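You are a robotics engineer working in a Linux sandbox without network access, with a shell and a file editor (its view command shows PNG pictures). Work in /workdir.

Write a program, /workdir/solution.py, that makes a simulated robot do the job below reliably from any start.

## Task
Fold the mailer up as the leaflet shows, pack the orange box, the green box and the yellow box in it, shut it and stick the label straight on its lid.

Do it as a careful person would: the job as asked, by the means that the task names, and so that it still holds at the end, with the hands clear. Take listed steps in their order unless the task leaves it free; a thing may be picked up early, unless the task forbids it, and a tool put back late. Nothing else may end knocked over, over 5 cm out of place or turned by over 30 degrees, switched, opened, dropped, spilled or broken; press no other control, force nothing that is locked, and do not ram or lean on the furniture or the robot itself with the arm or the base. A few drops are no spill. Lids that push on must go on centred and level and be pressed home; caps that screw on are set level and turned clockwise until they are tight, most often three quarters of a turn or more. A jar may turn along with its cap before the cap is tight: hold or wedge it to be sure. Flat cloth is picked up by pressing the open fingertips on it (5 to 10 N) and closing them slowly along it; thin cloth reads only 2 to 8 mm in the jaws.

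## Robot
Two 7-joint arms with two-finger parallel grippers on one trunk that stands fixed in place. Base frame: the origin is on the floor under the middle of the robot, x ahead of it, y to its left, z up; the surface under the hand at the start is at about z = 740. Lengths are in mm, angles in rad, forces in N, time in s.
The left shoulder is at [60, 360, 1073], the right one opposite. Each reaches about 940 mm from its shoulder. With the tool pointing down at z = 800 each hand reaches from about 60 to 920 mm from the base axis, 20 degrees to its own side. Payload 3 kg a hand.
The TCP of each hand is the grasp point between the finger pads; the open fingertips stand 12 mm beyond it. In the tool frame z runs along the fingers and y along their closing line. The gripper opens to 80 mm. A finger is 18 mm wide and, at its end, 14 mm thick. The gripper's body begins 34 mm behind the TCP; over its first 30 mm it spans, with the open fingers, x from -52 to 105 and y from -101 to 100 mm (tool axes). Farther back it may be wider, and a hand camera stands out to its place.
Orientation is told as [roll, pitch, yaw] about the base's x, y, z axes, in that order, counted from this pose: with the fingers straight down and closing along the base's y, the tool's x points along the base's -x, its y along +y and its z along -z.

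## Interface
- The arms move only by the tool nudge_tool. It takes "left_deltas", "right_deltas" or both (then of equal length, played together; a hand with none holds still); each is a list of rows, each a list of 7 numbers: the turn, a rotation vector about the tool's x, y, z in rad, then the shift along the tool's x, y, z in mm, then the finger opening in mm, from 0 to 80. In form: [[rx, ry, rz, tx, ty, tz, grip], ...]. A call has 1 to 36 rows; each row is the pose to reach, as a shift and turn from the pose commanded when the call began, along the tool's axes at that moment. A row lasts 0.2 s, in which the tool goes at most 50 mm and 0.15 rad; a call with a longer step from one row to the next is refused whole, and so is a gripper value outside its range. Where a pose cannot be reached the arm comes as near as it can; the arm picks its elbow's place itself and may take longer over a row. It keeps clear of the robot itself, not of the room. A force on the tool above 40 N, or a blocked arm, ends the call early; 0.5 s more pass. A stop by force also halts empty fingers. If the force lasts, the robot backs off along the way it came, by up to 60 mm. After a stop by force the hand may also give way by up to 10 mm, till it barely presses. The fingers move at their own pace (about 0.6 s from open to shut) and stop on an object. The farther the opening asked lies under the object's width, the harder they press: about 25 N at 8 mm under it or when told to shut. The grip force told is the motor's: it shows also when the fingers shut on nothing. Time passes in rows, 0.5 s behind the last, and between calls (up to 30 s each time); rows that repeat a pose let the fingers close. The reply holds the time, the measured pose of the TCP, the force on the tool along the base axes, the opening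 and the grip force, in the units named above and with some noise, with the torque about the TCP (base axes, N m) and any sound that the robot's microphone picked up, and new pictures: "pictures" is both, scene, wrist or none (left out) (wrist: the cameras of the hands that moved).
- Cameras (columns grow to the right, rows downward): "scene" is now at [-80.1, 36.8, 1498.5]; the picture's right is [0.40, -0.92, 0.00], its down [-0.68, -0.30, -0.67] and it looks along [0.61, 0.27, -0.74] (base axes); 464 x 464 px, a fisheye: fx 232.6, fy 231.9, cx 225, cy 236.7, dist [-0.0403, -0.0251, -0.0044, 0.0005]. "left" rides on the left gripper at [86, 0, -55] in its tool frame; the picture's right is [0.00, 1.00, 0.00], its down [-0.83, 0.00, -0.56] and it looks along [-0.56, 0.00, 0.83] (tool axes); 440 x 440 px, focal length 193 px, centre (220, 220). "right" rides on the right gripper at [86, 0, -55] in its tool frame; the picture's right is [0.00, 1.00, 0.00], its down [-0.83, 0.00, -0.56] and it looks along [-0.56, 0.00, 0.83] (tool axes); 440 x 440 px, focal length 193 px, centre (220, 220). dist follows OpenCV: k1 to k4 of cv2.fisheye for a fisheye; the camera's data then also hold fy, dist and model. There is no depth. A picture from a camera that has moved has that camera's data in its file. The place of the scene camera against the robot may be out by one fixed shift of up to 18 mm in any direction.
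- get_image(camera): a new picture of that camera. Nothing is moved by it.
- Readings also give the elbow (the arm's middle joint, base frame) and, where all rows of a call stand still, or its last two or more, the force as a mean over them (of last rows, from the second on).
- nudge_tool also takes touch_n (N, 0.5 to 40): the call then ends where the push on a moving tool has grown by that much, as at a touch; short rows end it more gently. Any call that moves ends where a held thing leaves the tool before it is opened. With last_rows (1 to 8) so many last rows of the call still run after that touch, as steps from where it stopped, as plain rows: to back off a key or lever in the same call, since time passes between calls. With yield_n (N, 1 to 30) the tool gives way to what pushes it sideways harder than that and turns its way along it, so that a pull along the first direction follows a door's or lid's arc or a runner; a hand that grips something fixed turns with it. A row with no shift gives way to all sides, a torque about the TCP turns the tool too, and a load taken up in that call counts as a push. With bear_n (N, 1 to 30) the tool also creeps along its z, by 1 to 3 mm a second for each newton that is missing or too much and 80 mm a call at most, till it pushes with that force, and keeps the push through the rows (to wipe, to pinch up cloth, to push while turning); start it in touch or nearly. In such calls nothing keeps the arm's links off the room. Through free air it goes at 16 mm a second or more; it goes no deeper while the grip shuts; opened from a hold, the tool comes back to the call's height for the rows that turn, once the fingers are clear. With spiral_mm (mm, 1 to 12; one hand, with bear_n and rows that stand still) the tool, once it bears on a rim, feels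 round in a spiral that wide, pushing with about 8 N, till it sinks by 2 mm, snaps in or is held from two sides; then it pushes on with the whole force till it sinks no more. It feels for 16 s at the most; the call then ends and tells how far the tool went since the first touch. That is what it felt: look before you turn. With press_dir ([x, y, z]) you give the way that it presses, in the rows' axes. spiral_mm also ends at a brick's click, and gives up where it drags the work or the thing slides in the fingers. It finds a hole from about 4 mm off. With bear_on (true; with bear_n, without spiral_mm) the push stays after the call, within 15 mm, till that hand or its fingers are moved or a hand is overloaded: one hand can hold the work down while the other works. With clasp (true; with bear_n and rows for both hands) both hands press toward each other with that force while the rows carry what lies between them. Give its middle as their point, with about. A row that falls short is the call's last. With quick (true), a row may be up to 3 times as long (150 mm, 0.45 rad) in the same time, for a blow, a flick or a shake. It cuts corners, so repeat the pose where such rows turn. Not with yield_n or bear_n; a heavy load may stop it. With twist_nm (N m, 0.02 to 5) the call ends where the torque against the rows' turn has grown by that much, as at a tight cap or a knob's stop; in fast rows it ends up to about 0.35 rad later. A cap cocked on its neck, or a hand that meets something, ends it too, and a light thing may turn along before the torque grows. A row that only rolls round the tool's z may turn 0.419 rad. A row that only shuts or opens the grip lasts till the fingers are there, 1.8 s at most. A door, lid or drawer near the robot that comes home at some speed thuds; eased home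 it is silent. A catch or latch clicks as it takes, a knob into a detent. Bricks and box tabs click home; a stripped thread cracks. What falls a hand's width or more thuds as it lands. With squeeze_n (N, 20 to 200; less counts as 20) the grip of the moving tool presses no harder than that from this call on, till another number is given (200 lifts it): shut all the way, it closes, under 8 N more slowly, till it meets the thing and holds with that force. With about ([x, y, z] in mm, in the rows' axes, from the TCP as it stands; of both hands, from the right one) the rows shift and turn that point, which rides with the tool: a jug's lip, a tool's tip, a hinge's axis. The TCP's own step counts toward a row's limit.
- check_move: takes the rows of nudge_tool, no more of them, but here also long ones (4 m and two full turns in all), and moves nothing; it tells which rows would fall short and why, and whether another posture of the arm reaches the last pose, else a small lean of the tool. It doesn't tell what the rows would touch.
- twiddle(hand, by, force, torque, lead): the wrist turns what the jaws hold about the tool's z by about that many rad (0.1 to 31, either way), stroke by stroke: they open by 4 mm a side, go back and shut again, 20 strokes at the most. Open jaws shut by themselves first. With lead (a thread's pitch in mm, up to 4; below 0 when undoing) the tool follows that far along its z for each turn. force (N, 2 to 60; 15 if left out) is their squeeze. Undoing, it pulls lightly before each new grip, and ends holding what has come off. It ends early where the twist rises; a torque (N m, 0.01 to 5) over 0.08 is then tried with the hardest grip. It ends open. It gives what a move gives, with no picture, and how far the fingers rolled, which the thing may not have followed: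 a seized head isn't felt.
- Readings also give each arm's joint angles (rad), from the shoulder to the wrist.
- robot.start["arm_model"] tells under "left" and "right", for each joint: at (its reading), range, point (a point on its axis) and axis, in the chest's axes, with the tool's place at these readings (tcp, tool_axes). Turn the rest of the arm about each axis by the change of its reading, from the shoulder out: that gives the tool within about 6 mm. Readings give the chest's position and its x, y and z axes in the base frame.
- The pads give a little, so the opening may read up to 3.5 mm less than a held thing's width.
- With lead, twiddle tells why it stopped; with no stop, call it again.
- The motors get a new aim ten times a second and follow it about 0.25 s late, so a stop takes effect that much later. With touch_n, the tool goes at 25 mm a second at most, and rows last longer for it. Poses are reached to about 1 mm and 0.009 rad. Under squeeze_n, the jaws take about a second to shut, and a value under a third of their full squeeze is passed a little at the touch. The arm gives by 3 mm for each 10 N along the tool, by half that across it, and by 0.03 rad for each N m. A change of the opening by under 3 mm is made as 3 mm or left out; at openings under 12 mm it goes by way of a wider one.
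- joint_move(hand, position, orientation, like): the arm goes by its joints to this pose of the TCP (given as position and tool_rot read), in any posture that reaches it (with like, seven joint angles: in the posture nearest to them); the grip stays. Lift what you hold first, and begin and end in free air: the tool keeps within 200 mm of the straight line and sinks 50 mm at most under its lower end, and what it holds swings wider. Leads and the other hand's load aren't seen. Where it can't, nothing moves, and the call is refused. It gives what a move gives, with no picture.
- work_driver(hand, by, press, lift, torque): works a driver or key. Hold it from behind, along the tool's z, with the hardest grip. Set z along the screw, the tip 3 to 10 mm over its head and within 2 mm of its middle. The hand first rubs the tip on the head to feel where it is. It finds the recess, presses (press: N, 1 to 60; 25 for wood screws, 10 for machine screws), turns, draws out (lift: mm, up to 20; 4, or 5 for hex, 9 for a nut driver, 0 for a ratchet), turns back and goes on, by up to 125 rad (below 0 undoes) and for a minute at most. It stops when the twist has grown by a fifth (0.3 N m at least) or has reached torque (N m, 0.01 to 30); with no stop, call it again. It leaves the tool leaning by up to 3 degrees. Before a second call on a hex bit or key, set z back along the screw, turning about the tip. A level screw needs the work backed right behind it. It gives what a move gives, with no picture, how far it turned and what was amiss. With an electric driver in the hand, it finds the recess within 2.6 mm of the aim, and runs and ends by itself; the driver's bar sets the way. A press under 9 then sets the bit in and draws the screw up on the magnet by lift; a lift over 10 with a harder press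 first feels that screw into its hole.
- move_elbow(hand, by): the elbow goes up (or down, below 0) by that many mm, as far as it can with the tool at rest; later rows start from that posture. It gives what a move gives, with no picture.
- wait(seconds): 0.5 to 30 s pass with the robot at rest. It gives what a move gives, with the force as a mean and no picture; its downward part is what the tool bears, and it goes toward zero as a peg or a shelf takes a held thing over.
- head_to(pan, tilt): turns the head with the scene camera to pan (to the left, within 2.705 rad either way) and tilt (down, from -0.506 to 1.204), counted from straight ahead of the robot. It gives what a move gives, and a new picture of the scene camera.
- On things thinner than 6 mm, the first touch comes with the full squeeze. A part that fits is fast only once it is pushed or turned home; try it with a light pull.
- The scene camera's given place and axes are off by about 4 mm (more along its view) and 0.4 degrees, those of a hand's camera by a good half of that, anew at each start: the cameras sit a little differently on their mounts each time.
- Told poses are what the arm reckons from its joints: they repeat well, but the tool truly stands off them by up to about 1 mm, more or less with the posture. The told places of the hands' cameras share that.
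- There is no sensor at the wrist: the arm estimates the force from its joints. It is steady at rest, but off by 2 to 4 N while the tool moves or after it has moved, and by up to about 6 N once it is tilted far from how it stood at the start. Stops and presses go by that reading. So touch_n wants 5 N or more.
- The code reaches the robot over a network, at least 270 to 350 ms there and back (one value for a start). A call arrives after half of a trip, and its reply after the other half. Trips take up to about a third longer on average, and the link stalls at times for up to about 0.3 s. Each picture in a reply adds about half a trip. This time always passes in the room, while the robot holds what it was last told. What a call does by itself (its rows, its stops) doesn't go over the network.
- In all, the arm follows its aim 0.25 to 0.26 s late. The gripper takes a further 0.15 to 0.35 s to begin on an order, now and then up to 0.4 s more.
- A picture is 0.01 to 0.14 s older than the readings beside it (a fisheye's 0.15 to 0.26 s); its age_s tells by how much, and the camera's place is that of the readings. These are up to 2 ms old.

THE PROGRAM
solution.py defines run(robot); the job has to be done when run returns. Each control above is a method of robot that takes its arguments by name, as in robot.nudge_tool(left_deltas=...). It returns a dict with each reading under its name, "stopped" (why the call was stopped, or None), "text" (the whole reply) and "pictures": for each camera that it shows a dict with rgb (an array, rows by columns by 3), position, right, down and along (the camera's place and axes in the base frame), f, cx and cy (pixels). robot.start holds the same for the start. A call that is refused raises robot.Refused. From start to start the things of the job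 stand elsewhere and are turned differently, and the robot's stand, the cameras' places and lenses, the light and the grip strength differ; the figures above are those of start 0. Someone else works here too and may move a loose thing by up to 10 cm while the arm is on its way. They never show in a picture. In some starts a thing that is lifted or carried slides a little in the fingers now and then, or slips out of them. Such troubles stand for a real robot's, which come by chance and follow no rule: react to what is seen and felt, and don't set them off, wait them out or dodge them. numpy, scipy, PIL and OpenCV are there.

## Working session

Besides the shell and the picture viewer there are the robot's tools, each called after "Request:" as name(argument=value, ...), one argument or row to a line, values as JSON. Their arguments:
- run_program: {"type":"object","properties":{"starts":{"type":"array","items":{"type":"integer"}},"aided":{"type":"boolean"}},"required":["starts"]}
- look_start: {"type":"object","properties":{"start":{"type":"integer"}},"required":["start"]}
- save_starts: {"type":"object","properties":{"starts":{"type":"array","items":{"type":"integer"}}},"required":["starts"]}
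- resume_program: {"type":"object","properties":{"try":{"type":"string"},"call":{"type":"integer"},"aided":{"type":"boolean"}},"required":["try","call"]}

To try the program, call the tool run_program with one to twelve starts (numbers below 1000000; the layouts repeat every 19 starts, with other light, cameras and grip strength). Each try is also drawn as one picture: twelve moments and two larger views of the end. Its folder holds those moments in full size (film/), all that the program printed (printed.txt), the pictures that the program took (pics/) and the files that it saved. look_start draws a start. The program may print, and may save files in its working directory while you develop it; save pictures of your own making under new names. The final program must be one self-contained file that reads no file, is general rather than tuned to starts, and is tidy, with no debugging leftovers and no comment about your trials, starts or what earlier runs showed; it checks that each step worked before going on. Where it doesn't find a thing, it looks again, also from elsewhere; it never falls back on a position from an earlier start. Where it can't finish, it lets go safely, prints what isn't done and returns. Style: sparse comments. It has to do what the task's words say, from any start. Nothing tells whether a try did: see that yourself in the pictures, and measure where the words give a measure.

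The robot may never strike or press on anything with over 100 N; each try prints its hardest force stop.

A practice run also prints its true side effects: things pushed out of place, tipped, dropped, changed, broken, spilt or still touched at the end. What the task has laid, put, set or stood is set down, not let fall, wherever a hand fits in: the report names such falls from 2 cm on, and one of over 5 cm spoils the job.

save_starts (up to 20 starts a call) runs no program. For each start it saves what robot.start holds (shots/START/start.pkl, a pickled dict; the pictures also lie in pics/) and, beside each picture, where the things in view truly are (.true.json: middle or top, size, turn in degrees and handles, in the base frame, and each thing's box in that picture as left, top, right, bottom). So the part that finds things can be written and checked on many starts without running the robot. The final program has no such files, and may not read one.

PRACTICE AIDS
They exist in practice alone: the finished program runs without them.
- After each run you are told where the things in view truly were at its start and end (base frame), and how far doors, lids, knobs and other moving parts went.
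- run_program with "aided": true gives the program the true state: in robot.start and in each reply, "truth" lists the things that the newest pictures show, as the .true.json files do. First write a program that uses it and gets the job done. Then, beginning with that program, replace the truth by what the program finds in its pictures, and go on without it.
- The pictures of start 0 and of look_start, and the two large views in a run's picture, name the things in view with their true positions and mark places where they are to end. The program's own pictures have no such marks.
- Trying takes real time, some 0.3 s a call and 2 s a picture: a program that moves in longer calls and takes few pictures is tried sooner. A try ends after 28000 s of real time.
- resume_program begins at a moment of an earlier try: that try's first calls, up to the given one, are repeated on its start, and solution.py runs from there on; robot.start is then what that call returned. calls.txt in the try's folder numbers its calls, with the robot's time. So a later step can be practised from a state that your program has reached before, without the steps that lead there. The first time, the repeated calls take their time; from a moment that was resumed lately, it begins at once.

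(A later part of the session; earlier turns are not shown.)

```bash
cd /workdir && ls && cat build.py && python3 build.py final && wc -l solution.py && cp solution.py final_136.py
```

```text
br.sh
build.py
dev.py
dl.py
dn.sh
endm.py
exp.py
exp_a.py
exp_b.py
feas.py
feas2.py
final_105.py
final_117.py
jumps.py
kin.py
last.sh
lay.py
lg.sh
lib0.py
lk.py
looks.pkl
lt.sh
lv.sh
mk.sh
mklay.py
mock.py
mock2.py
mont.py
ovl.py
pics
pv.py
runs
sdf.py
shots
sm.sh
snap.py
solution.py
src
src_ctx11
src_ctx15
src_ctx17
st.py
start0
summ.py
summ2.py
sweep.py
t.sh
t1.py
t2.py
t_a.py
t_b.py
t_bl.py
t_bl2.py
t_c.py
t_d.py
t_draw.py
t_e.py
t_f.py
t_g.py
t_h.py
t_hm.py
t_i.py
t_push.py
t_push2.py
t_route.py
t_sw.py
t_sw2.py
t_up.py
tv.py
v
vis.py
x.py
x1.py
x_drag.py
x_grip.py
x_half.py
x_latch.py
x_stand.py
"""build.py [stop=N] [from=RUN:STEP] [x=extra.py] | final"""
import sys,glob,pickle,zlib,base64
s=''.join(open(f).read() for f in sorted(glob.glob('/workdir/src/*.py')))
A=dict(a.split('=') for a in sys.argv[1:] if '=' in a)
if 'final' not in sys.argv:
    d=open('/workdir/dev.py').read()
    if 'stop' in A: d=d.replace('STOP = None','STOP = '+A['stop'])
    if 'dense' in A: d=d.replace('DENSE = ()','DENSE = '+repr(A['dense'].split(',')))
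    if 'tries' in A: s=s.replace('for _ in range(7):\n            trouble','for _ in range(%s):\n            trouble'%A['tries'])
    if 'split' in A: s=s.replace('batch, rows = rows[:36], rows[36:]','k = %s if any(fr.name in DENSE for fr in traceback.extract_stack()) else 36; batch, rows = rows[:k], rows[k:]'%A['split'])
    if 'keys' in A: d=d.replace('KEYS = ()','KEYS = '+repr(A['keys'].split(',')))
    if 'from' in A:
        run,i=A['from'].split(':'); run=glob.glob(f'/workdir/runs/{run}*')[0]; st=pickle.load(open(run+'/states.pkl','rb'))[int(i)]
        d=d.replace('STATE = None','STATE = '+repr(base64.b64encode(zlib.compress(pickle.dumps(st))).decode())); print('resume',run.split('/')[-1],'call',st['n'],st['name'])
    s+=d
    if 'x' in A: s+=open(A['x']).read()
open('/workdir/solution.py','w').write(s); compile(s,'s','exec')
1571 solution.py
```

```bash
cd /workdir && sed -n 1,420p solution.py
```

```text
"""Fold a mailer, pack three boxes in it, shut it and stick the label on its lid.

Lengths are in mm and angles in degrees. The mailer's own frame has its origin on the
table under the middle of the floor panel, x toward the lid and y to the left.
A side is 1 for left and -1 for right.
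"""
import cv2
import numpy as np
from scipy.spatial.transform import Rotation

TABLE = 740.0
UP = np.array([0.0, 0.0, 1.0])
HANDS = {1: 'left', -1: 'right'}
DOWN = np.diag([-1.0, 1.0, -1.0])


class Trouble(Exception):
    """A step did not go as it should."""


def sin(angle):
    return np.sin(np.radians(angle))


def cos(angle):
    return np.cos(np.radians(angle))


def heading(angle):
    return np.array([cos(angle), sin(angle), 0.0])


def turn(axis, angle):
    x, y, z = axis
    cross = np.array([[0, -z, y], [z, 0, -x], [-y, x, 0]])
    return np.eye(3) + sin(angle) * cross + (1 - cos(angle)) * cross @ cross


def place(points, pose):
    """Points of a thing's own frame in the base frame."""
    return np.asarray(points, float) @ turn(UP, pose['yaw']).T + [pose['x'], pose['y'], pose['z']]


def local(points, pose):
    return (np.asarray(points, float) - [pose['x'], pose['y'], pose['z']]) @ turn(UP, pose['yaw'])


def block(xs, ys, zs):
    return np.array([(x, y, z) for x in xs for y in ys for z in zs], float)


def patch(x0, x1, y0, y1, z=0.0, gap=10):
    """A level rectangle as evenly spread points."""
    xs, ys = (np.linspace(a, b, int((b - a) / gap) + 2) for a, b in ((x0, x1), (y0, y1)))
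    return block(xs, ys, [z])


def ring(half_x, half_y, z=0.0, gap=10):
    points = patch(-half_x, half_x, -half_y, half_y, z, gap)
    return points[np.isclose(abs(points[:, :2]), [half_x, half_y]).any(1)]


# ---- The mailer ----

def mirrored(half):
    return half + [(x, -y) for x, y in half[::-1]]


def die_cut():
    """Each panel of the flat blank: its parent, a point and the axis of its crease, and its outline."""
    ear = [(63.5, 95), (132.3, 95), (130.3, 126), (117, 151.7), (66, 151.7), (63.5, 148)]
    wing = [(137, 87.5), (142, 105), (154, 123), (170, 138), (187, 150), (225, 150), (247, 87.5)]
    panels = {
        'floor': (None, None, None, mirrored([(-61.5, 98.5), (61.5, 98.5)])),
        'front': ('floor', (-61.5, 0), (0, 1), mirrored([(-134.5, 95), (-61.5, 95)])),
        'back': ('floor', (61.5, 0), (0, -1), mirrored([(61.5, 95), (134.5, 95)])),
        'lid': ('back', (134.5, 0), (0, -1), mirrored([(134.5, 87.5), (254, 87.5)])),
        'tuck': ('lid', (254, 0), (0, -1), mirrored([(254, 81.5), (302, 81.5), (315, 76), (320, 64)]))}
    for side in HANDS:
        for name, parent, outline in (
                ('front ear', 'front', [(-x, y) for x, y in ear]),
                ('back ear', 'back', ear),
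                ('wing', 'lid', wing),
                ('outer', 'floor', [(-62.3, 98.5), (62.3, 98.5), (62.3, 171.4), (-62.3, 171.4)]),
                ('top', ('outer', side), [(-58.5, 171.4), (58.5, 171.4), (58.5, 178.2), (-58.5, 178.2)]),
                ('inner', ('top', side), [(-58.3, 178.2), (58.3, 178.2), (55, 248), (-55, 248)])):
            outline = [(x, side * y) for x, y in outline]
            panels[name, side] = (parent, (0, outline[0][1]), (side, 0), outline)
    return panels


PANELS = die_cut()
SLABS = {name: np.array([(x, y, z) for z in (0, 3) for x, y in panel[3]]) for name, panel in PANELS.items()}


def mailer_bodies(state):
    """The corners of each panel, for a state that holds the pose and the angle of each crease."""
    frames = {'floor': (turn(UP, state['yaw']), place((0, 0, 0), state))}
    for name, (parent, point, axis, _) in PANELS.items():
        if parent:
            axes, origin = frames[parent]
            hinge, fold = np.array([*point, 1.5]), turn((*axis, 0), state[name])
            frames[name] = axes @ fold, origin + axes @ (hinge - fold @ hinge)
    return [SLABS[name] @ axes.T + origin for name, (axes, origin) in frames.items()]


def surface(bodies, gap=12):
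    """Points spread over slabs."""
    points = []
    for body in bodies:
        face = body[len(body) // 2:]
        for a, b in zip(face, np.roll(face, 1, 0)):
            for rim in np.linspace(a, b, int(np.linalg.norm(a - b) / gap) + 1, endpoint=False):
                points += [rim, (rim + face.mean(0)) / 2]
    return np.array(points)


# ---- Pictures ----

# Ranges of hue and strength in the plane of log(red / green) and log(blue / green).
COLOURS = {'brown': (-80, -30, 0.17, 1.2), 'blue': (105, 160, 0.25, 9), 'orange': (-60, -15, 0.7, 9),
           'yellow': (-100, -70, 0.6, 9), 'green': (-180, -125, 0.4, 9)}


class Camera:
    """What is learnt about a camera: its white, and how far it sits off its told place."""

    def __init__(self, name, picture):
        self.name = name
        rgb = cv2.blur(picture['rgb'], (3, 3)).reshape(-1, 3) + 1.0
        rgb = rgb[(rgb[:, 1] > 80) & (rgb.max(1) < 252)]
        counts, edges, _ = np.histogram2d(*np.log(rgb[:, ::2] / rgb[:, 1:2]).T, 60, [(-0.3, 0.3)] * 2)
        peak = np.unravel_index(cv2.GaussianBlur(counts, (0, 0), 1.5).argmax(), counts.shape)
        red, blue = np.exp(edges[list(peak)] + 0.005)
        self.white, self.grey = np.float32([red, 1, blue]), np.float32(np.median(rgb[:, 1]))
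        self.fix = np.zeros(7)  # shift, turn, and by how many pixels things look too fat


class View:
    def __init__(self, camera, picture, opening=None):
        self.camera, self.picture = camera, picture
        self.centre = np.array(picture['position'], float)
        self.axes = np.array([picture[key] for key in ('right', 'down', 'along')], float)
        self.rgb = (picture['rgb'] / camera.white).astype(np.float32) + 1
        smooth = cv2.GaussianBlur(self.rgb, (0, 0), 0.7)
        red, blue = np.log(smooth[..., ::2] / smooth[..., 1:2]).transpose(2, 0, 1)
        self.hue, self.strength = np.degrees(np.arctan2(blue, red)), np.hypot(red, blue) * (smooth.max(2) > 25)
        self.maps = {name: self.tinted(*limits) for name, limits in COLOURS.items()}
        self.maps['warm'] = np.clip((self.rgb[..., 0] - self.rgb[..., 2]) / (self.rgb[..., 0] + 10), -0.05, 0.4) / 0.35
        self.maps['light'] = np.log(self.rgb.mean(2) / camera.grey)
        self.maps['dark'] = np.float32((self.maps['light'] < -0.6) & (self.strength < 0.35))
        self.clear = np.ones(self.hue.shape, np.float32)
        if opening is not None:
            self.hide_hand(opening)

    def tinted(self, first, last, weakest, strongest):
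        return np.float32((self.hue > first) & (self.hue < last) & (self.strength > weakest) & (self.strength < strongest))

    def hide_hand(self, opening):
        axes = np.array([(0, 1, 0), (-0.828, 0, -0.561), (-0.561, 0, 0.828)])
        parts = [block((-19, 19), (-150, 150), (-31, -32))]
        for inner in (opening / 2 - 2, -opening / 2 + 2):
            outer = inner + np.sign(inner or 1) * np.array([19, 32])
            parts.append(np.vstack([block((-11, 11), (inner, outer[0]), [14]), block((-12, 12), (inner, outer[1]), [-32])]))
        for part in parts:
            seen = (part - (86, 0, -55)) @ axes.T
            paint(self.clear, seen[:, :2] / seen[:, 2:] * self.picture['f'] + (self.picture['cx'], self.picture['cy']), 0)
        self.clear[-50:] = 0

    def project(self, points):
        picture, fix = self.picture, self.camera.fix
        seen = (points - self.centre) @ self.axes.T - fix[:3]
        x, y, z = np.moveaxis(seen - np.cross(np.radians(fix[3:6]), seen), -1, 0)
        if picture.get('model') == 'fisheye':
            radius = np.hypot(x, y) + 1e-9
            angle = np.arctan2(radius, z)
            scale = angle * np.polyval([*picture['dist'][::-1], 1], angle ** 2) / radius
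        else:
            scale = 1 / np.maximum(z, 10)
        return np.stack([picture['cx'] + picture['f'] * x * scale,
                         picture['cy'] + picture.get('fy', picture['f']) * y * scale], -1)

    def cover(self, bodies):
        """The mask of convex bodies."""
        mask = np.zeros(self.clear.shape, np.float32)
        for pixels in np.split(self.project(np.vstack(bodies)), np.cumsum([len(b) for b in bodies[:-1]], dtype=int)):
            paint(mask, pixels, 1)
        return mask


def paint(image, pixels, value):
    hull = cv2.convexHull(np.int32(np.round((pixels - 0.5) * 16)))
    cv2.fillConvexPoly(image, hull, value, shift=4)


def sample(image, pixels):
    grid = np.float32(pixels - 0.5).reshape(len(pixels), -1, 2)
    return cv2.remap(image, grid, None, cv2.INTER_LINEAR).reshape(pixels.shape[:-1])


def from_above(views, key, grid):
    """The mean of one map over the views, at a grid of points."""
    total, count = 0, 0
    for view in views:
        pixels = view.project(grid)
        clear = sample(view.clear, pixels)
        total, count = total + clear * sample(view.maps[key], pixels), count + clear
    return np.float32(total / np.maximum(count, 0.9))


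def match(views, pattern, centre, span, yaws, cell):
    """Where a pattern of (map, weight, points) fits best on the table: the pose and its score."""
    reach = int(max(np.hypot(*points[:, :2].T).max() for _, _, points in pattern) / cell) + 2
    xs, ys = (middle + cell * np.arange(-(half // cell) - reach, half // cell + reach + 1)
              for middle, half in zip(centre, span))
    layers = []
    for key, weight, points in pattern:
        for z in np.unique(points[:, 2]):
            seen = from_above(views, key, np.stack(np.meshgrid(xs, ys, TABLE + z, indexing='ij'), -1)[:, :, 0])
            layers.append((seen, weight / len(points), points[points[:, 2] == z]))
    best = None, -np.inf
    for yaw in yaws:
        scores = 0
        for seen, weight, points in layers:
            kernel = np.zeros((2 * reach + 1,) * 2, np.float32)
            np.add.at(kernel, tuple(np.round(points @ turn(UP, -yaw) / cell + reach).astype(int).T[:2]), weight)
            scores = scores + cv2.matchTemplate(seen, kernel, cv2.TM_CCORR)
        i, j = np.unravel_index(scores.argmax(), scores.shape)
        if scores[i, j] > best[1]:
            best = dict(x=xs[i + reach], y=ys[j + reach], z=TABLE, yaw=float(yaw)), scores[i, j]
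    return best


def contour(view, bodies):
    """Points along the silhouette, as mixes of the bodies' corners, and their outward normals."""
    pixels = view.project(np.vstack(bodies))
    mixes, normals, first = [], [], 0
    for body in bodies:
        hull = first + cv2.convexHull(np.float32(pixels[first:first + len(body)]), returnPoints=False).ravel()
        first += len(body)
        for i, j in zip(hull, np.roll(hull, -1)):
            along = pixels[j] - pixels[i]
            length = np.linalg.norm(along)
            count = min(int(length / 3), 100)
            for share in (np.arange(count) + 0.5) / max(count, 1):
                mix = np.zeros(len(pixels))
                mix[i], mix[j] = 1 - share, share
                mixes.append(mix)
                normals.append((along[1] / length, -along[0] / length))
    return np.reshape(mixes, (-1, len(pixels))), np.reshape(normals, (-1, 2))


def edges(view, key, bodies, reach):
    """Where one map falls off near the silhouette: the mixes, the normals and the pixels found."""
    mixes, normals = contour(view, bodies)
    if not len(mixes):
        return mixes, normals, normals
    pixels = view.project(mixes @ np.vstack(bodies))
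    steps = np.arange(-reach - 1.5, reach + 1.6, 0.5)
    probes = pixels[:, None] + steps[:, None] * normals[:, None]
    profile = sample(cv2.GaussianBlur(view.maps[key], (0, 0), 0.8), probes)
    fall = profile[:, :-4] - profile[:, 4:]
    peak = (fall * (1 - 0.3 * (steps[2:-2] / reach) ** 2))[:, 1:-1].argmax(1) + 1
    before, top, after = (fall[np.arange(len(fall)), peak + i] for i in (-1, 0, 1))
    offset = steps[peak + 2] + 0.25 * np.clip((before - after) / np.minimum(before + after - 2 * top, -1e-6), -2, 2)
    good = (top > 0.3) & (sample(view.clear, probes).min(1) > 0.99)
    good &= sample(view.cover(bodies), probes[:, steps > 1.9]).max(1) < 0.5
    return mixes[good], normals[good], (pixels + offset[:, None] * normals)[good]


def fit(views, key, shape, state, doubts, reaches=(8, 5, 3, 2, 2), calibrate=False):
    """Fits the silhouette of shape(state) to the views; doubts gives the free values and their spreads."""
    cameras = list({view.camera: None for view in views}) if calibrate else []
    names, state = list(doubts), dict(state)
    values = np.concatenate([[state[name] for name in names]] + [camera.fix for camera in cameras])
    prior, spread = values.copy(), list(doubts.values())
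    for camera in cameras:
        spread += [10, 10, 10, 0.4, 0.4, 0.4, 0.5] if camera.name == 'scene' else [2, 2, 2.5, 0.25, 0.25, 0.25, 0.5]
    spread = np.array(spread, float)

    def adopt(values):
        state.update(zip(names, values))
        for camera, fix in zip(cameras, np.reshape(values[len(names):], (-1, 7))):
            camera.fix = fix.copy()
        return shape(state)

    def misses(values):
        corners = np.vstack(adopt(values))
        return np.concatenate([((view.project(mixes @ corners) - found) * normals).sum(1) + view.camera.fix[6]
                               for view, (mixes, normals, found) in zip(views, seen)])

    for reach in reaches:
        seen = [edges(view, key, adopt(values), reach) for view in views]
        miss = misses(values)
        slopes = np.array([(misses(values + step) - miss) * 100 for step in np.diag(spread / 100)]).T
        move = np.zeros(len(values))
        for _ in range(4):
            weights = 0.5 / (1 + ((miss + slopes @ move) / (0.3 * reach)) ** 2) ** 2
            weighted = slopes.T * weights
            move = -np.linalg.solve(weighted @ slopes + np.eye(len(values)), weighted @ miss + (values - prior) / spread)
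        values = values + move * spread
    adopt(values)
    return state


def overlap(views, key, bodies, excused=None):
    """How well the bodies and the colour near them cover each other, from 0 to 1; in one place any colour will do."""
    both = either = 0
    for view in views:
        mask = view.cover(bodies)
        colour = view.maps[key] * cv2.dilate(mask, np.ones((25, 25), np.uint8))
        if excused is not None:
            colour = np.maximum(colour, mask * view.cover([excused]))
        both, either = both + (mask * colour * view.clear).sum(), either + (np.maximum(mask, colour) * view.clear).sum()
    return both / max(either, 1)


# ---- Finding things ----

BOXES = {'orange': (78, 46), 'green': (64, 42), 'yellow': (56, 36)}
BOARD = block((-65, 65), (-140, 140), (0, 8))
LABEL = block((-57, 57), (-38, 38), [0])


def best_angle(views, state, crease):
    """The angle of one crease that explains the brown best; the present one unless another is clearly better."""
    weights = [(2 * view.maps['brown'] - 1) * view.clear for view in views]

    def score(angle):
        bodies = mailer_bodies({**state, crease: angle})
        return sum((view.cover(bodies) * weight).sum() for view, weight in zip(views, weights))

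    other = max(range(-30, 125, 6), key=lambda angle: score(angle) - 0.5 * abs(angle - state[crease]))
    return float(other) if score(other) > score(state[crease]) + 60 else state[crease]


def find_mailer(views, state, moved=(), span=None):
    """The mailer near a guess, with the creases that may have moved; with a span it is sought that far off."""
    state = dict(state)
    if span:
        points = local(surface(mailer_bodies(state)), state) * (0.96, 0.96, 1)
        points[:, 2] = np.round(points[:, 2] / 25) * 25
        yaws = state['yaw'] + np.arange(-60, 61, 5)
        state.update(match(views, [('brown', 1, points)], (state['x'], state['y']), span, yaws, 8)[0])
    doubts = {'x': 20, 'y': 20, 'yaw': 5}
    doubts.update({name: 8 if name in moved else 2 for name in PANELS if name in moved or state.get(name)})
    state = fit(views, 'warm', mailer_bodies, state, doubts, (12, 8, 5))
    for _ in range(3):
        before = dict(state)
        for crease in moved:
            state[crease] = best_angle(views, state, crease)
        settled = state == before
        state = fit(views, 'warm', mailer_bodies, state, doubts, (5, 3, 2, 2))
        if settled:
            break
    # Boxes and label are not brown.
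    contents = block((-58, 58), (-45, 45), [77]) if state['lid'] > 60 else block((-58, 58), (-90, 90), (3, 20))
    return state if overlap(views, 'brown', mailer_bodies(state), place(contents, state)) > 0.9 else None


def find_table(views, mailer):
    """A frame on the table's near edge, at y = 0."""
    xs, ys = np.arange(mailer['x'] - 350, mailer['x'], 1.0), np.arange(-400.0, 401, 8)
    grid = block(xs, ys, [TABLE]).reshape(len(xs), len(ys), 3)
    # The head sees roughly where the top begins; only the hands see its edge without the face below it.
    top = from_above([view for view in views if view.camera.name == 'scene'], 'light', grid + (10, 0, 0)) > -0.35
    rise = 0
    for view in views:
        if view.camera.name != 'scene':
            pixels = view.project(grid)
            light, clear = sample(view.maps['light'], pixels), sample(view.clear * (1 - view.maps['brown']), pixels)
            rise = rise + np.clip(light[6:] - light[:-6], 0, 0.3) * (clear[6:] * clear[:-6] > 0.99) * top[6:]
    best = None, 0.05 * len(ys)
    for yaw in np.arange(-8, 8.1, 0.5):
        votes = sum(np.roll(column, round(y * sin(yaw))) for column, y in zip(rise.T, ys))
        votes = np.convolve(votes, np.ones(5) / 5, 'same')
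        if votes.max() > best[1]:
            best = dict(x=xs[votes.argmax() + 3], y=0.0, z=TABLE, yaw=yaw), votes.max()
    return best[0]


def seek(views, pattern, table, yaws, cell):
    """Matches a pattern anywhere on the table."""
    return match(views, pattern, (table['x'] + 260, 0), (230, 640), yaws, cell)


def find_board(views, table):
    pose, score = seek(views, [('blue', 1, ring(52, 128, 8)), ('blue', -1, ring(80, 155, 8))], table, range(0, 180, 6), 8)
    if score > 0.3:
        return fit(views, 'blue', lambda state: [place(BOARD, state)], pose, dict(x=10, y=10, yaw=4))


def find_feeder(views, table):
    """The label's frame on the feeder, x away from its free end."""
    body = np.vstack([patch(-25, 78, y, y + 6, 72) for y in (-53, 47)] + [patch(66, 78, -45, 45, 72)])
    pattern = [('dark', 1, body), ('dark', 0.5, patch(-20, 70, -45, 45, 20)), ('dark', -1, patch(-20, 48, -28, 28, 75)),
               ('dark', -0.3, ring(100, 100, 75))]
    pose, score = seek(views, pattern, table, range(-60, 61, 6), 6)
    if score > 0.5:
        return dict(pose, z=TABLE + 75.5)


def label_map(view):
    view.maps['label'] = 2.5 * np.clip(cv2.morphologyEx(view.maps['light'], cv2.MORPH_CLOSE, np.ones((9, 9))), -0.3, 0.5)


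def find_label(views, guess):
    for view in views:
        label_map(view)
    pose = fit(views, 'label', lambda state: [place(LABEL, state)], guess, dict(x=15, y=15, yaw=8), (14, 10, 6, 3, 2, 2))
    seen = sum(len(edges(view, 'label', [place(LABEL, pose)], 1.5)[0]) for view in views)
    if seen > 0.5 * sum(len(contour(view, [place(LABEL, pose)])[0]) for view in views):
        return pose


def box_body(pose):
    length, width, height = pose['size']
    return place(block((-length / 2, length / 2), (-width / 2, width / 2), (0, height)), pose)
```

Request:
run_program(
  starts=[148,149,150,151,152,153,154,155,156,157,158,159],
)

```text
start 148: the program ran to its end; ended at 1046 s after 296 calls; force stops 0; side effects: none; picture: runs/136_start148/film.png
truly, at the start (base frame, mm): mailer middle [575.0, -66.0, 741.0], turned -57.0 degrees; orange box middle [749.0, -385.0, 756.0], turned 89.0 degrees; mailer inside top [578.0, -64.0, 743.0], turned -57.0 degrees; green box middle [665.0, -380.0, 756.0], turned 82.0 degrees; yellow box middle [581.0, -374.0, 756.0], turned 88.0 degrees; label middle [658.0, 339.0, 815.0], turned -90.0 degrees; mailer left back ear middle [588.0, 90.0, 741.0], turned to 0.0 degrees (shut 90.0, open 0.0); mailer left lid wing middle [675.0, 137.0, 741.0], turned to 0.0 degrees (shut 90.0, open 0.0); mailer right front ear middle [562.0, -221.0, 741.0], turned to -0.0 degrees (shut 90.0, open 0.0); label feeder middle [684.0, 339.0, 777.0], turned -90.0 degrees; mailer left wall top middle [479.0, 80.0, 741.0], turned to 0.0 degrees (shut 90.0, open 0.0); mailer left outer wall middle [501.0, 47.0, 741.0], turned to 0.0 degrees (shut 90.0, open 0.0); mailer left inner wall middle [457.0, 113.0, 741.0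], turned to 0.0 degrees (shut 90.0, open 0.0); mailer lid middle [737.0, 41.0, 741.0], turned to -0.0 degrees (shut 90.0, open 0.0); mailer back wall middle [657.0, -12.0, 741.0], turned to -0.0 degrees (shut 90.0, open 0.0); mailer front wall middle [493.0, -120.0, 741.0], turned to 0.0 degrees (shut 90.0, open 0.0)
truly, at the end (base frame, mm): label middle [494.0, -34.0, 814.0], turned -91.0 degrees; label feeder middle [684.0, 339.0, 777.0], turned -90.0 degrees; service kit board middle [664.0, -380.0, 744.0], turned 86.0 degrees; mailer right wall top middle [493.0, -130.0, 815.0], turned to 79.7 degrees (shut 90.0, open 0.0); mailer left wall top middle [496.0, 60.0, 815.0], turned to 79.1 degrees (shut 90.0, open 0.0); mailer right outer wall middle [493.0, -134.0, 778.0], turned to 89.7 degrees (shut 90.0, open 0.0); mailer left outer wall middle [496.0, 63.0, 778.0], turned to 89.7 degrees (shut 90.0, open 0.0); mailer right inner wall middle [493.0, -127.0, 780.0], turned to 99.6 degrees (shut 90.0, open 0.0); mailer left inner wall middle [496.0, 56.0, 780.0], turned to 100.2 degrees (shut 90.0, open 0.0); mailer lid middle [495.0, -35.0, 812.0], turned to 91.5 degrees (shut 90.0, open 0.0); mailer back wall middle [556.0, -36.0, 778.0], turned to 90.7 degrees (shut 90.0, open 0.0); mailer front wall middle [433.0, -34.0, 778.0], turned to 89.5 degrees (shut 90.0, open 0.0)
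truly, parts that move: mailer left back ear turns from 90 (shut) to 0 (open) degrees: 0 at the start, -20 to 149.6 on the way, 89.6 at the end; mailer left lid wing turns from 90 (shut) to 0 (open) degrees: 0 at the start, 0 to 157.3 on the way, 89.2 at the end; mailer right front ear turns from 90 (shut) to 0 (open) degrees: -0 at the start, -38.7 to 151.6 on the way, 89.6 at the end; mailer left wall top turns from 90 (shut) to 0 (open) degrees: 0 at the start, -1.3 to 82 on the way, 79.1 at the end; mailer left outer wall turns from 90 (shut) to 0 (open) degrees: 0 at the start, -0.8 to 90.5 on the way, 89.7 at the end; mailer left inner wall turns from 90 (shut) to 0 (open) degrees: 0 at the start, 0 to 133.6 on the way, 100.2 at the end; mailer lid turns from 90 (shut) to 0 (open) degrees: -0 at the start, -3.1 to 91.5 on the way, 91.5 at the end; mailer back wall turns from 90 (shut) to 0 (open) degrees: -0 at the start, -0 to 144.8 on the way, 90.7 at the end
The mailer is folded, packed, shut and labelled.

start 149: the program ran to its end; ended at 1033 s after 296 calls; force stops 0; side effects: none; picture: runs/136_start149/film.png
truly, at the start (base frame, mm): mailer middle [466.0, 105.0, 741.0], turned -108.0 degrees; orange box middle [459.0, -298.0, 756.0], turned -60.0 degrees; mailer inside top [470.0, 104.0, 743.0], turned -108.0 degrees; green box middle [533.0, -259.0, 756.0], turned -67.0 degrees; yellow box middle [608.0, -221.0, 756.0], turned -61.0 degrees; label middle [607.0, 449.0, 815.0], turned -100.0 degrees; mailer left back ear middle [596.0, 192.0, 741.0], turned to 0.0 degrees (shut 90.0, open 0.0); mailer left outer wall middle [508.0, 234.0, 741.0], turned to 0.0 degrees (shut 90.0, open 0.0); mailer left wall top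 middle [520.0, 272.0, 741.0], turned to 0.0 degrees (shut 90.0, open 0.0); service kit board middle [534.0, -259.0, 744.0], turned -63.0 degrees; mailer back wall middle [560.0, 75.0, 741.0], turned to -0.0 degrees (shut 90.0, open 0.0); mailer left inner wall middle [533.0, 309.0, 741.0], turned to 0.0 degrees (shut 90.0, open 0.0); mailer left lid wing middle [687.0, 154.0, 741.0], turned to 0.0 degrees (shut 90.0, open 0.0); mailer left front ear middle [412.0, 252.0, 741.0], turned to -0.0 degrees (shut 90.0, open 0.0); mailer right back ear middle [520.0, -41.0, 741.0], turned to 0.0 degrees (shut 90.0, open 0.0); mailer lid middle [651.0, 45.0, 741.0], turned to -0.0 degrees (shut 90.0, open 0.0)
truly, at the end (base frame, mm): label middle [459.0, 78.0, 814.0], turned -91.0 degrees; label feeder middle [632.0, 444.0, 777.0], turned -100.0 degrees; service kit board middle [534.0, -259.0, 744.0], turned -63.0 degrees; mailer left wall top middle [462.0, 171.0, 815.0], turned to 83.2 degrees (shut 90.0, open 0.0); mailer right wall top middle [459.0, -20.0, 814.0], turned to 93.0 degrees (shut 90.0, open 0.0); mailer left outer wall middle [462.0, 174.0, 778.0], turned to 89.7 degrees (shut 90.0, open 0.0); mailer right outer wall middle [459.0, -23.0, 778.0], turned to 89.6 degrees (shut 90.0, open 0.0); mailer left lid wing middle [464.0, 163.0, 785.0], turned to 89.7 degrees (shut 90.0, open 0.0); mailer left inner wall middle [462.0, 167.0, 779.0], turned to 96.2 degrees (shut 90.0, open 0.0); mailer right inner wall middle [459.0, -16.0, 778.0], turned to 86.4 degrees (shut 90.0, open 0.0); mailer lid middle [461.0, 75.0, 812.0], turned to 91.5 degrees (shut 90.0, open 0.0); mailer back wall middle [522.0, 74.0, 778.0], turned to 90.7 degrees (shut 90.0, open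 0.0); mailer front wall middle [399.0, 77.0, 778.0], turned to 89.4 degrees (shut 90.0, open 0.0)
truly, parts that move: mailer left back ear turns from 90 (shut) to 0 (open) degrees: 0 at the start, -18.8 to 147.4 on the way, 89.6 at the end; mailer left outer wall turns from 90 (shut) to 0 (open) degrees: 0 at the start, -0.8 to 90.4 on the way, 89.7 at the end; mailer left wall top turns from 90 (shut) to 0 (open) degrees: 0 at the start, -0.8 to 88 on the way, 83.2 at the end; mailer back wall turns from 90 (shut) to 0 (open) degrees: -0 at the start, -0 to 144.3 on the way, 90.7 at the end; mailer left inner wall turns from 90 (shut) to 0 (open) degrees: 0 at the start, 0 to 134.3 on the way, 96.2 at the end; mailer left lid wing turns from 90 (shut) to 0 (open) degrees: 0 at the start, -1.5 to 154.1 on the way, 89.7 at the end; mailer left front ear turns from 90 (shut) to 0 (open) degrees: -0 at the start, -49.9 to 145.6 on the way, 89.6 at the end; mailer right back ear turns from 90 (shut) to 0 (open) degrees: 0 at the start, -18.8 to 147 on the way, 89.5 at the end
The mailer is folded, packed, shut and labelled.

start 150: the program ran to its end; ended at 1068 s after 306 calls; force stops 0; side effects: none; picture: runs/136_start150/film.png
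truly, at the start (base frame, mm): mailer middle [444.0, 102.0, 741.0], turned -114.0 degrees; orange box middle [623.0, -318.0, 756.0], turned 86.0 degrees; mailer inside top [448.0, 100.0, 743.0], turned -114.0 degrees; green box middle [540.0, -308.0, 756.0], turned 79.0 degrees; yellow box middle [457.0, -298.0, 756.0], turned 85.0 degrees; label middle [558.0, 428.0, 815.0], turned -85.0 degrees; service kit board middle [539.0, -308.0, 744.0], turned 83.0 degrees; mailer left back ear middle [582.0, 175.0, 741.0], turned to 0.0 degrees (shut 90.0, open 0.0); mailer left inner wall middle [531.0, 297.0, 741.0], turned to 0.0 degrees (shut 90.0, open 0.0); mailer left wall top middle [515.0, 262.0, 741.0], turned to 0.0 degrees (shut 90.0, open 0.0); mailer left outer wall middle [499.0, 225.0, 741.0], turned to 0.0 degrees (shut 90.0, open 0.0); mailer left lid wing middle [668.0, 128.0, 741.0], turned to 0.0 degrees (shut 90.0, open 0.0); label feeder middle [584.0, 430.0, 777.0], turned -85.0 degrees; mailer right lid wing middle [576.0, -82.0, 741.0], turned to 0.0 degrees (shut 90.0, open 0.0); mailer back wall middle [534.0, 62.0, 741.0], turned to -0.0 degrees (shut 90.0, open 0.0); mailer left front ear middle [405.0, 253.0, 741.0], turned to -0.0 degrees (shut 90.0, open 0.0)
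truly, at the end (base frame, mm): label middle [422.0, 59.0, 814.0], turned -90.0 degrees; label feeder middle [584.0, 431.0, 777.0], turned -85.0 degrees; service kit board middle [539.0, -308.0, 744.0], turned 83.0 degrees; mailer left wall top middle [423.0, 154.0, 814.0], turned to 92.2 degrees (shut 90.0, open 0.0); mailer right wall top middle [422.0, -37.0, 815.0], turned to 79.4 degrees (shut 90.0, open 0.0); mailer left outer wall middle [423.0, 157.0, 778.0], turned to 89.6 degrees (shut 90.0, open 0.0); mailer right outer wall middle [422.0, -40.0, 778.0], turned to 89.7 degrees (shut 90.0, open 0.0); mailer left lid wing middle [424.0, 146.0, 785.0], turned to 89.9 degrees (shut 90.0, open 0.0); mailer left inner wall middle [423.0, 150.0, 778.0], turned to 87.2 degrees (shut 90.0, open 0.0); mailer right inner wall middle [422.0, -33.0, 780.0], turned to 100.0 degrees (shut 90.0, open 0.0); mailer lid middle [423.0, 59.0, 812.0], turned to 91.5 degrees (shut 90.0, open 0.0); mailer back wall middle [483.0, 58.0, 778.0], turned to 90.7 degrees (shut 90.0, open 0.0); mailer front wall middle [360.0, 59.0, 778.0], turned to 89.4 degrees (shut 90.0, open 0.0)
truly, parts that move: mailer left back ear turns from 90 (shut) to 0 (open) degrees: 0 at the start, -18.5 to 146 on the way, 89.6 at the end; mailer left inner wall turns from 90 (shut) to 0 (open) degrees: 0 at the start, 0 to 133 on the way, 87.2 at the end; mailer left wall top turns from 90 (shut) to 0 (open) degrees: 0 at the start, -0.9 to 94.3 on the way, 92.2 at the end; mailer left outer wall turns from 90 (shut) to 0 (open) degrees: 0 at the start, -0.4 to 90.4 on the way, 89.6 at the end; mailer left lid wing turns from 90 (shut) to 0 (open) degrees: 0 at the start, -1.4 to 154.8 on the way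, 89.9 at the end; mailer right lid wing turns from 90 (shut) to 0 (open) degrees: 0 at the start, -2.2 to 153.8 on the way, 89.9 at the end; mailer back wall turns from 90 (shut) to 0 (open) degrees: -0 at the start, -0 to 144.2 on the way, 90.7 at the end; mailer left front ear turns from 90 (shut) to 0 (open) degrees: -0 at the start, -48.5 to 150 on the way, 89.6 at the end
The mailer is folded, packed, shut and labelled.

start 151: the program ran to its end; ended at 1093 s after 313 calls; force stops 0; side effects: none; picture: runs/136_start151/film.png
truly, at the start (base frame, mm): mailer middle [458.0, -22.0, 741.0], turned -111.0 degrees; orange box middle [476.0, -478.0, 756.0], turned -51.0 degrees; mailer inside top [462.0, -24.0, 743.0], turned -111.0 degrees; green box middle [544.0, -429.0, 756.0], turned -58.0 degrees; yellow box middle [612.0, -379.0, 756.0], turned -52.0 degrees; label middle [531.0, 312.0, 815.0], turned -85.0 degrees; service kit board middle [545.0, -428.0, 744.0], turned -54.0 degrees; mailer left outer wall middle [506.0, 104.0, 741.0], turned to 0.0 degrees (shut 90.0, open 0.0); mailer left wall top middle [520.0, 141.0, 741.0], turned to 0.0 degrees (shut 90.0, open 0.0); mailer left inner wall middle [534.0, 178.0, 741.0], turned to 0.0 degrees (shut 90.0, open 0.0); mailer left back ear middle [592.0, 58.0, 741.0], turned to 0.0 degrees (shut 90.0, open 0.0); mailer left front ear middle [412.0, 127.0, 741.0], turned to -0.0 degrees (shut 90.0, open 0.0); mailer right inner wall middle [382.0, -222.0, 741.0], turned to 0.0 degrees (shut 90.0, open 0.0); mailer back wall middle [550.0, -57.0, 741.0], turned to -0.0 degrees (shut 90.0, open 0.0); mailer front wall middle [367.0, 12.0, 741.0], turned to 0.0 degrees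 (shut 90.0, open 0.0); mailer right wall top middle [396.0, -186.0, 741.0], turned to 0.0 degrees (shut 90.0, open 0.0)
truly, at the end (base frame, mm): label middle [455.0, -109.0, 814.0], turned -90.0 degrees; mailer left wall top middle [452.0, -14.0, 814.0], turned to 91.5 degrees (shut 90.0, open 0.0); mailer left lid wing middle [454.0, -22.0, 785.0], turned to 90.1 degrees (shut 90.0, open 0.0); mailer left outer wall middle [452.0, -10.0, 778.0], turned to 89.6 degrees (shut 90.0, open 0.0); mailer left inner wall middle [452.0, -17.0, 778.0], turned to 87.9 degrees (shut 90.0, open 0.0); mailer lid middle [453.0, -109.0, 812.0], turned to 91.5 degrees (shut 90.0, open 0.0); service kit board middle [545.0, -428.0, 744.0], turned -54.0 degrees; mailer back wall middle [513.0, -109.0, 778.0], turned to 90.7 degrees (shut 90.0, open 0.0); mailer front wall middle [390.0, -109.0, 778.0], turned to 89.4 degrees (shut 90.0, open 0.0); label feeder middle [557.0, 314.0, 777.0], turned -85.0 degrees; mailer right wall top middle [452.0, -204.0, 815.0], turned to 79.3 degrees (shut 90.0, open 0.0); mailer right outer wall middle [452.0, -207.0, 778.0], turned to 89.7 degrees (shut 90.0, open 0.0); mailer right inner wall middle [452.0, -200.0, 780.0], turned to 100.1 degrees (shut 90.0, open 0.0)
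truly, parts that move: mailer left outer wall turns from 90 (shut) to 0 (open) degrees: 0 at the start, -0.8 to 90.4 on the way, 89.6 at the end; mailer left wall top turns from 90 (shut) to 0 (open) degrees: 0 at the start, -1 to 94.2 on the way, 91.5 at the end; mailer left inner wall turns from 90 (shut) to 0 (open) degrees: 0 at the start, 0 to 134.1 on the way, 87.9 at the end; mailer left back ear turns from 90 (shut) to 0 (open) degrees: 0 at the start, -19.4 to 146.6 on the way, 89.8 at the end; mailer left front ear turns from 90 (shut) to 0 (open) degrees: -0 at the start, -46.6 to 148.1 on the way, 89.6 at the end; mailer right inner wall turns from 90 (shut) to 0 (open) degrees: 0 at the start, 0 to 130.5 on the way, 100.1 at the end; mailer back wall turns from 90 (shut) to 0 (open) degrees: -0 at the start, -0 to 144.4 on the way, 90.7 at the end; mailer front wall turns from 90 (shut) to 0 (open) degrees: 0 at the start, 0 to 153 on the way, 89.4 at the end
The mailer is folded, packed, shut and labelled.

start 152: the program ran to its end; ended at 1032 s after 287 calls; force stops 0; side effects: none; picture: runs/136_start152/film.png
truly, at the start (base frame, mm): mailer middle [523.0, 65.0, 741.0], turned -95.0 degrees; orange box middle [585.0, -273.0, 756.0], turned -84.0 degrees; mailer inside top [527.0, 64.0, 743.0], turned -95.0 degrees; green box middle [668.0, -268.0, 756.0], turned -91.0 degrees; yellow box middle [752.0, -263.0, 756.0], turned -85.0 degrees; label middle [661.0, 444.0, 815.0], turned -91.0 degrees; mailer left outer wall middle [534.0, 199.0, 741.0], turned to 0.0 degrees (shut 90.0, open 0.0); mailer left wall top middle [537.0, 239.0, 741.0], turned to 0.0 degrees (shut 90.0, open 0.0); mailer left back ear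 middle [629.0, 179.0, 741.0], turned to 0.0 degrees (shut 90.0, open 0.0); mailer left front ear middle [437.0, 195.0, 741.0], turned to -0.0 degrees (shut 90.0, open 0.0); mailer right inner wall middle [506.0, -149.0, 741.0], turned to 0.0 degrees (shut 90.0, open 0.0); mailer back wall middle [621.0, 57.0, 741.0], turned to -0.0 degrees (shut 90.0, open 0.0); mailer left inner wall middle [540.0, 278.0, 741.0], turned to 0.0 degrees (shut 90.0, open 0.0); mailer front wall middle [426.0, 73.0, 741.0], turned to 0.0 degrees (shut 90.0, open 0.0); service kit board middle [669.0, -268.0, 744.0], turned -87.0 degrees; mailer right wall top middle [509.0, -110.0, 741.0], turned to 0.0 degrees (shut 90.0, open 0.0)
truly, at the end (base frame, mm): label middle [499.0, 76.0, 814.0], turned -91.0 degrees; label feeder middle [687.0, 444.0, 777.0], turned -91.0 degrees; service kit board middle [669.0, -268.0, 744.0], turned -87.0 degrees; mailer left wall top middle [498.0, 170.0, 815.0], turned to 88.2 degrees (shut 90.0, open 0.0); mailer right wall top middle [495.0, -20.0, 815.0], turned to 87.3 degrees (shut 90.0, open 0.0); mailer left outer wall middle [498.0, 174.0, 778.0], turned to 89.6 degrees (shut 90.0, open 0.0); mailer right outer wall middle [495.0, -23.0, 778.0], turned to 89.6 degrees (shut 90.0, open 0.0); mailer left lid wing middle [500.0, 162.0, 785.0], turned to 90.1 degrees (shut 90.0, open 0.0); mailer right inner wall middle [495.0, -16.0, 779.0], turned to 92.1 degrees (shut 90.0, open 0.0); mailer lid middle [497.0, 75.0, 812.0], turned to 91.5 degrees (shut 90.0, open 0.0); mailer back wall middle [558.0, 74.0, 778.0], turned to 90.7 degrees (shut 90.0, open 0.0); mailer front wall middle [435.0, 76.0, 778.0], turned to 89.4 degrees (shut 90.0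, open 0.0)
truly, parts that move: mailer left outer wall turns from 90 (shut) to 0 (open) degrees: 0 at the start, -1.1 to 90.5 on the way, 89.6 at the end; mailer left wall top turns from 90 (shut) to 0 (open) degrees: 0 at the start, -1.3 to 90.3 on the way, 88.2 at the end; mailer left back ear turns from 90 (shut) to 0 (open) degrees: 0 at the start, -19.4 to 149.5 on the way, 89.5 at the end; mailer left front ear turns from 90 (shut) to 0 (open) degrees: -0 at the start, -46.7 to 148.9 on the way, 89.6 at the end; mailer right inner wall turns from 90 (shut) to 0 (open) degrees: 0 at the start, 0 to 134.3 on the way, 92.1 at the end; mailer back wall turns from 90 (shut) to 0 (open) degrees: -0 at the start, -0 to 144.5 on the way, 90.7 at the end; mailer left inner wall turns from 90 (shut) to 0 (open) degrees: 0 at the start, 0 to 134.5 on the way, 91.2 at the end; mailer front wall turns from 90 (shut) to 0 (open) degrees: 0 at the start, 0 to 151.7 on the way, 89.4 at the end
The mailer is folded, packed, shut and labelled.

start 153: the program ran to its end; ended at 1043 s after 301 calls; force stops 1, the hardest at 40 N; side effects: none; picture: runs/136_start153/film.png
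truly, at the start (base frame, mm): mailer middle [483.0, 99.0, 741.0], turned -61.0 degrees; orange box middle [537.0, -299.0, 756.0], turned -84.0 degrees; mailer inside top [486.0, 101.0, 743.0], turned -61.0 degrees; green box middle [621.0, -295.0, 756.0], turned -91.0 degrees; yellow box middle [705.0, -290.0, 756.0], turned -85.0 degrees; label middle [591.0, 443.0, 815.0], turned -96.0 degrees; service kit board middle [622.0, -295.0, 744.0], turned -87.0 degrees; mailer back wall middle [569.0, 147.0, 741.0], turned to -0.0 degrees (shut 90.0, open 0.0); mailer right inner wall middle [588.0, -88.0, 741.0], turned to 0.0 degrees (shut 90.0, open 0.0); mailer left back ear middle [507.0, 253.0, 741.0], turned to 0.0 degrees (shut 90.0, open 0.0); mailer lid middle [653.0, 194.0, 741.0], turned to -0.0 degrees (shut 90.0, open 0.0); mailer right front ear middle [458.0, -55.0, 741.0], turned to -0.0 degrees (shut 90.0, open 0.0); mailer left lid wing middle [597.0, 294.0, 741.0], turned to 0.0 degrees (shut 90.0, open 0.0); mailer right wall top middle [568.0, -53.0, 741.0], turned to 0.0 degrees (shut 90.0, open 0.0); mailer right back ear middle [627.0, 39.0, 741.0], turned to 0.0 degrees (shut 90.0, open 0.0); mailer left outer wall middle [417.0, 217.0, 741.0], turned to 0.0 degrees (shut 90.0, open 0.0)
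truly, at the end (base frame, mm): label middle [474.0, 48.0, 814.0], turned -90.0 degrees; label feeder middle [617.0, 440.0, 777.0], turned -96.0 degrees; service kit board middle [622.0, -295.0, 744.0], turned -87.0 degrees; mailer right wall top middle [477.0, -47.0, 815.0], turned to 82.6 degrees (shut 90.0, open 0.0); mailer left wall top middle [477.0, 143.0, 814.0], turned to 91.9 degrees (shut 90.0, open 0.0); mailer left outer wall middle [477.0, 147.0, 778.0], turned to 89.6 degrees (shut 90.0, open 0.0); mailer right outer wall middle [477.0, -50.0, 778.0], turned to 89.7 degrees (shut 90.0, open 0.0); mailer left lid wing middle [478.0, 135.0, 785.0], turned to 90.1 degrees (shut 90.0, open 0.0); mailer right inner wall middle [477.0, -43.0, 779.0], turned to 96.8 degrees (shut 90.0, open 0.0); mailer left inner wall middle [477.0, 140.0, 778.0], turned to 87.5 degrees (shut 90.0, open 0.0); mailer lid middle [477.0, 48.0, 812.0], turned to 91.5 degrees (shut 90.0, open 0.0); mailer back wall middle [538.0, 48.0, 778.0], turned to 90.7 degrees (shut 90.0, open 0.0); mailer front wall middle [415.0, 48.0, 778.0], turned to 89.4 degrees (shut 90.0, open 0.0)
truly, parts that move: mailer back wall turns from 90 (shut) to 0 (open) degrees: -0 at the start, -0 to 143.8 on the way, 90.7 at the end; mailer right inner wall turns from 90 (shut) to 0 (open) degrees: 0 at the start, 0 to 135.5 on the way, 96.8 at the end; mailer left back ear turns from 90 (shut) to 0 (open) degrees: 0 at the start, -17.5 to 149.6 on the way, 89.6 at the end; mailer lid turns from 90 (shut) to 0 (open) degrees: -0 at the start, -3.2 to 91.5 on the way, 91.5 at the end; mailer right front ear turns from 90 (shut) to 0 (open) degrees: -0 at the start, -47.9 to 150.1 on the way, 89.6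 at the end; mailer left lid wing turns from 90 (shut) to 0 (open) degrees: 0 at the start, -1.7 to 154.9 on the way, 90.1 at the end; mailer right wall top turns from 90 (shut) to 0 (open) degrees: 0 at the start, -1 to 83.3 on the way, 82.6 at the end; mailer right back ear turns from 90 (shut) to 0 (open) degrees: 0 at the start, -17.5 to 146.6 on the way, 89.6 at the end
The mailer is folded, packed, shut and labelled.

start 154: the program ran to its end; ended at 1169 s after 339 calls; force stops 1, the hardest at 40 N; side effects: none; picture: runs/136_start154/film.png
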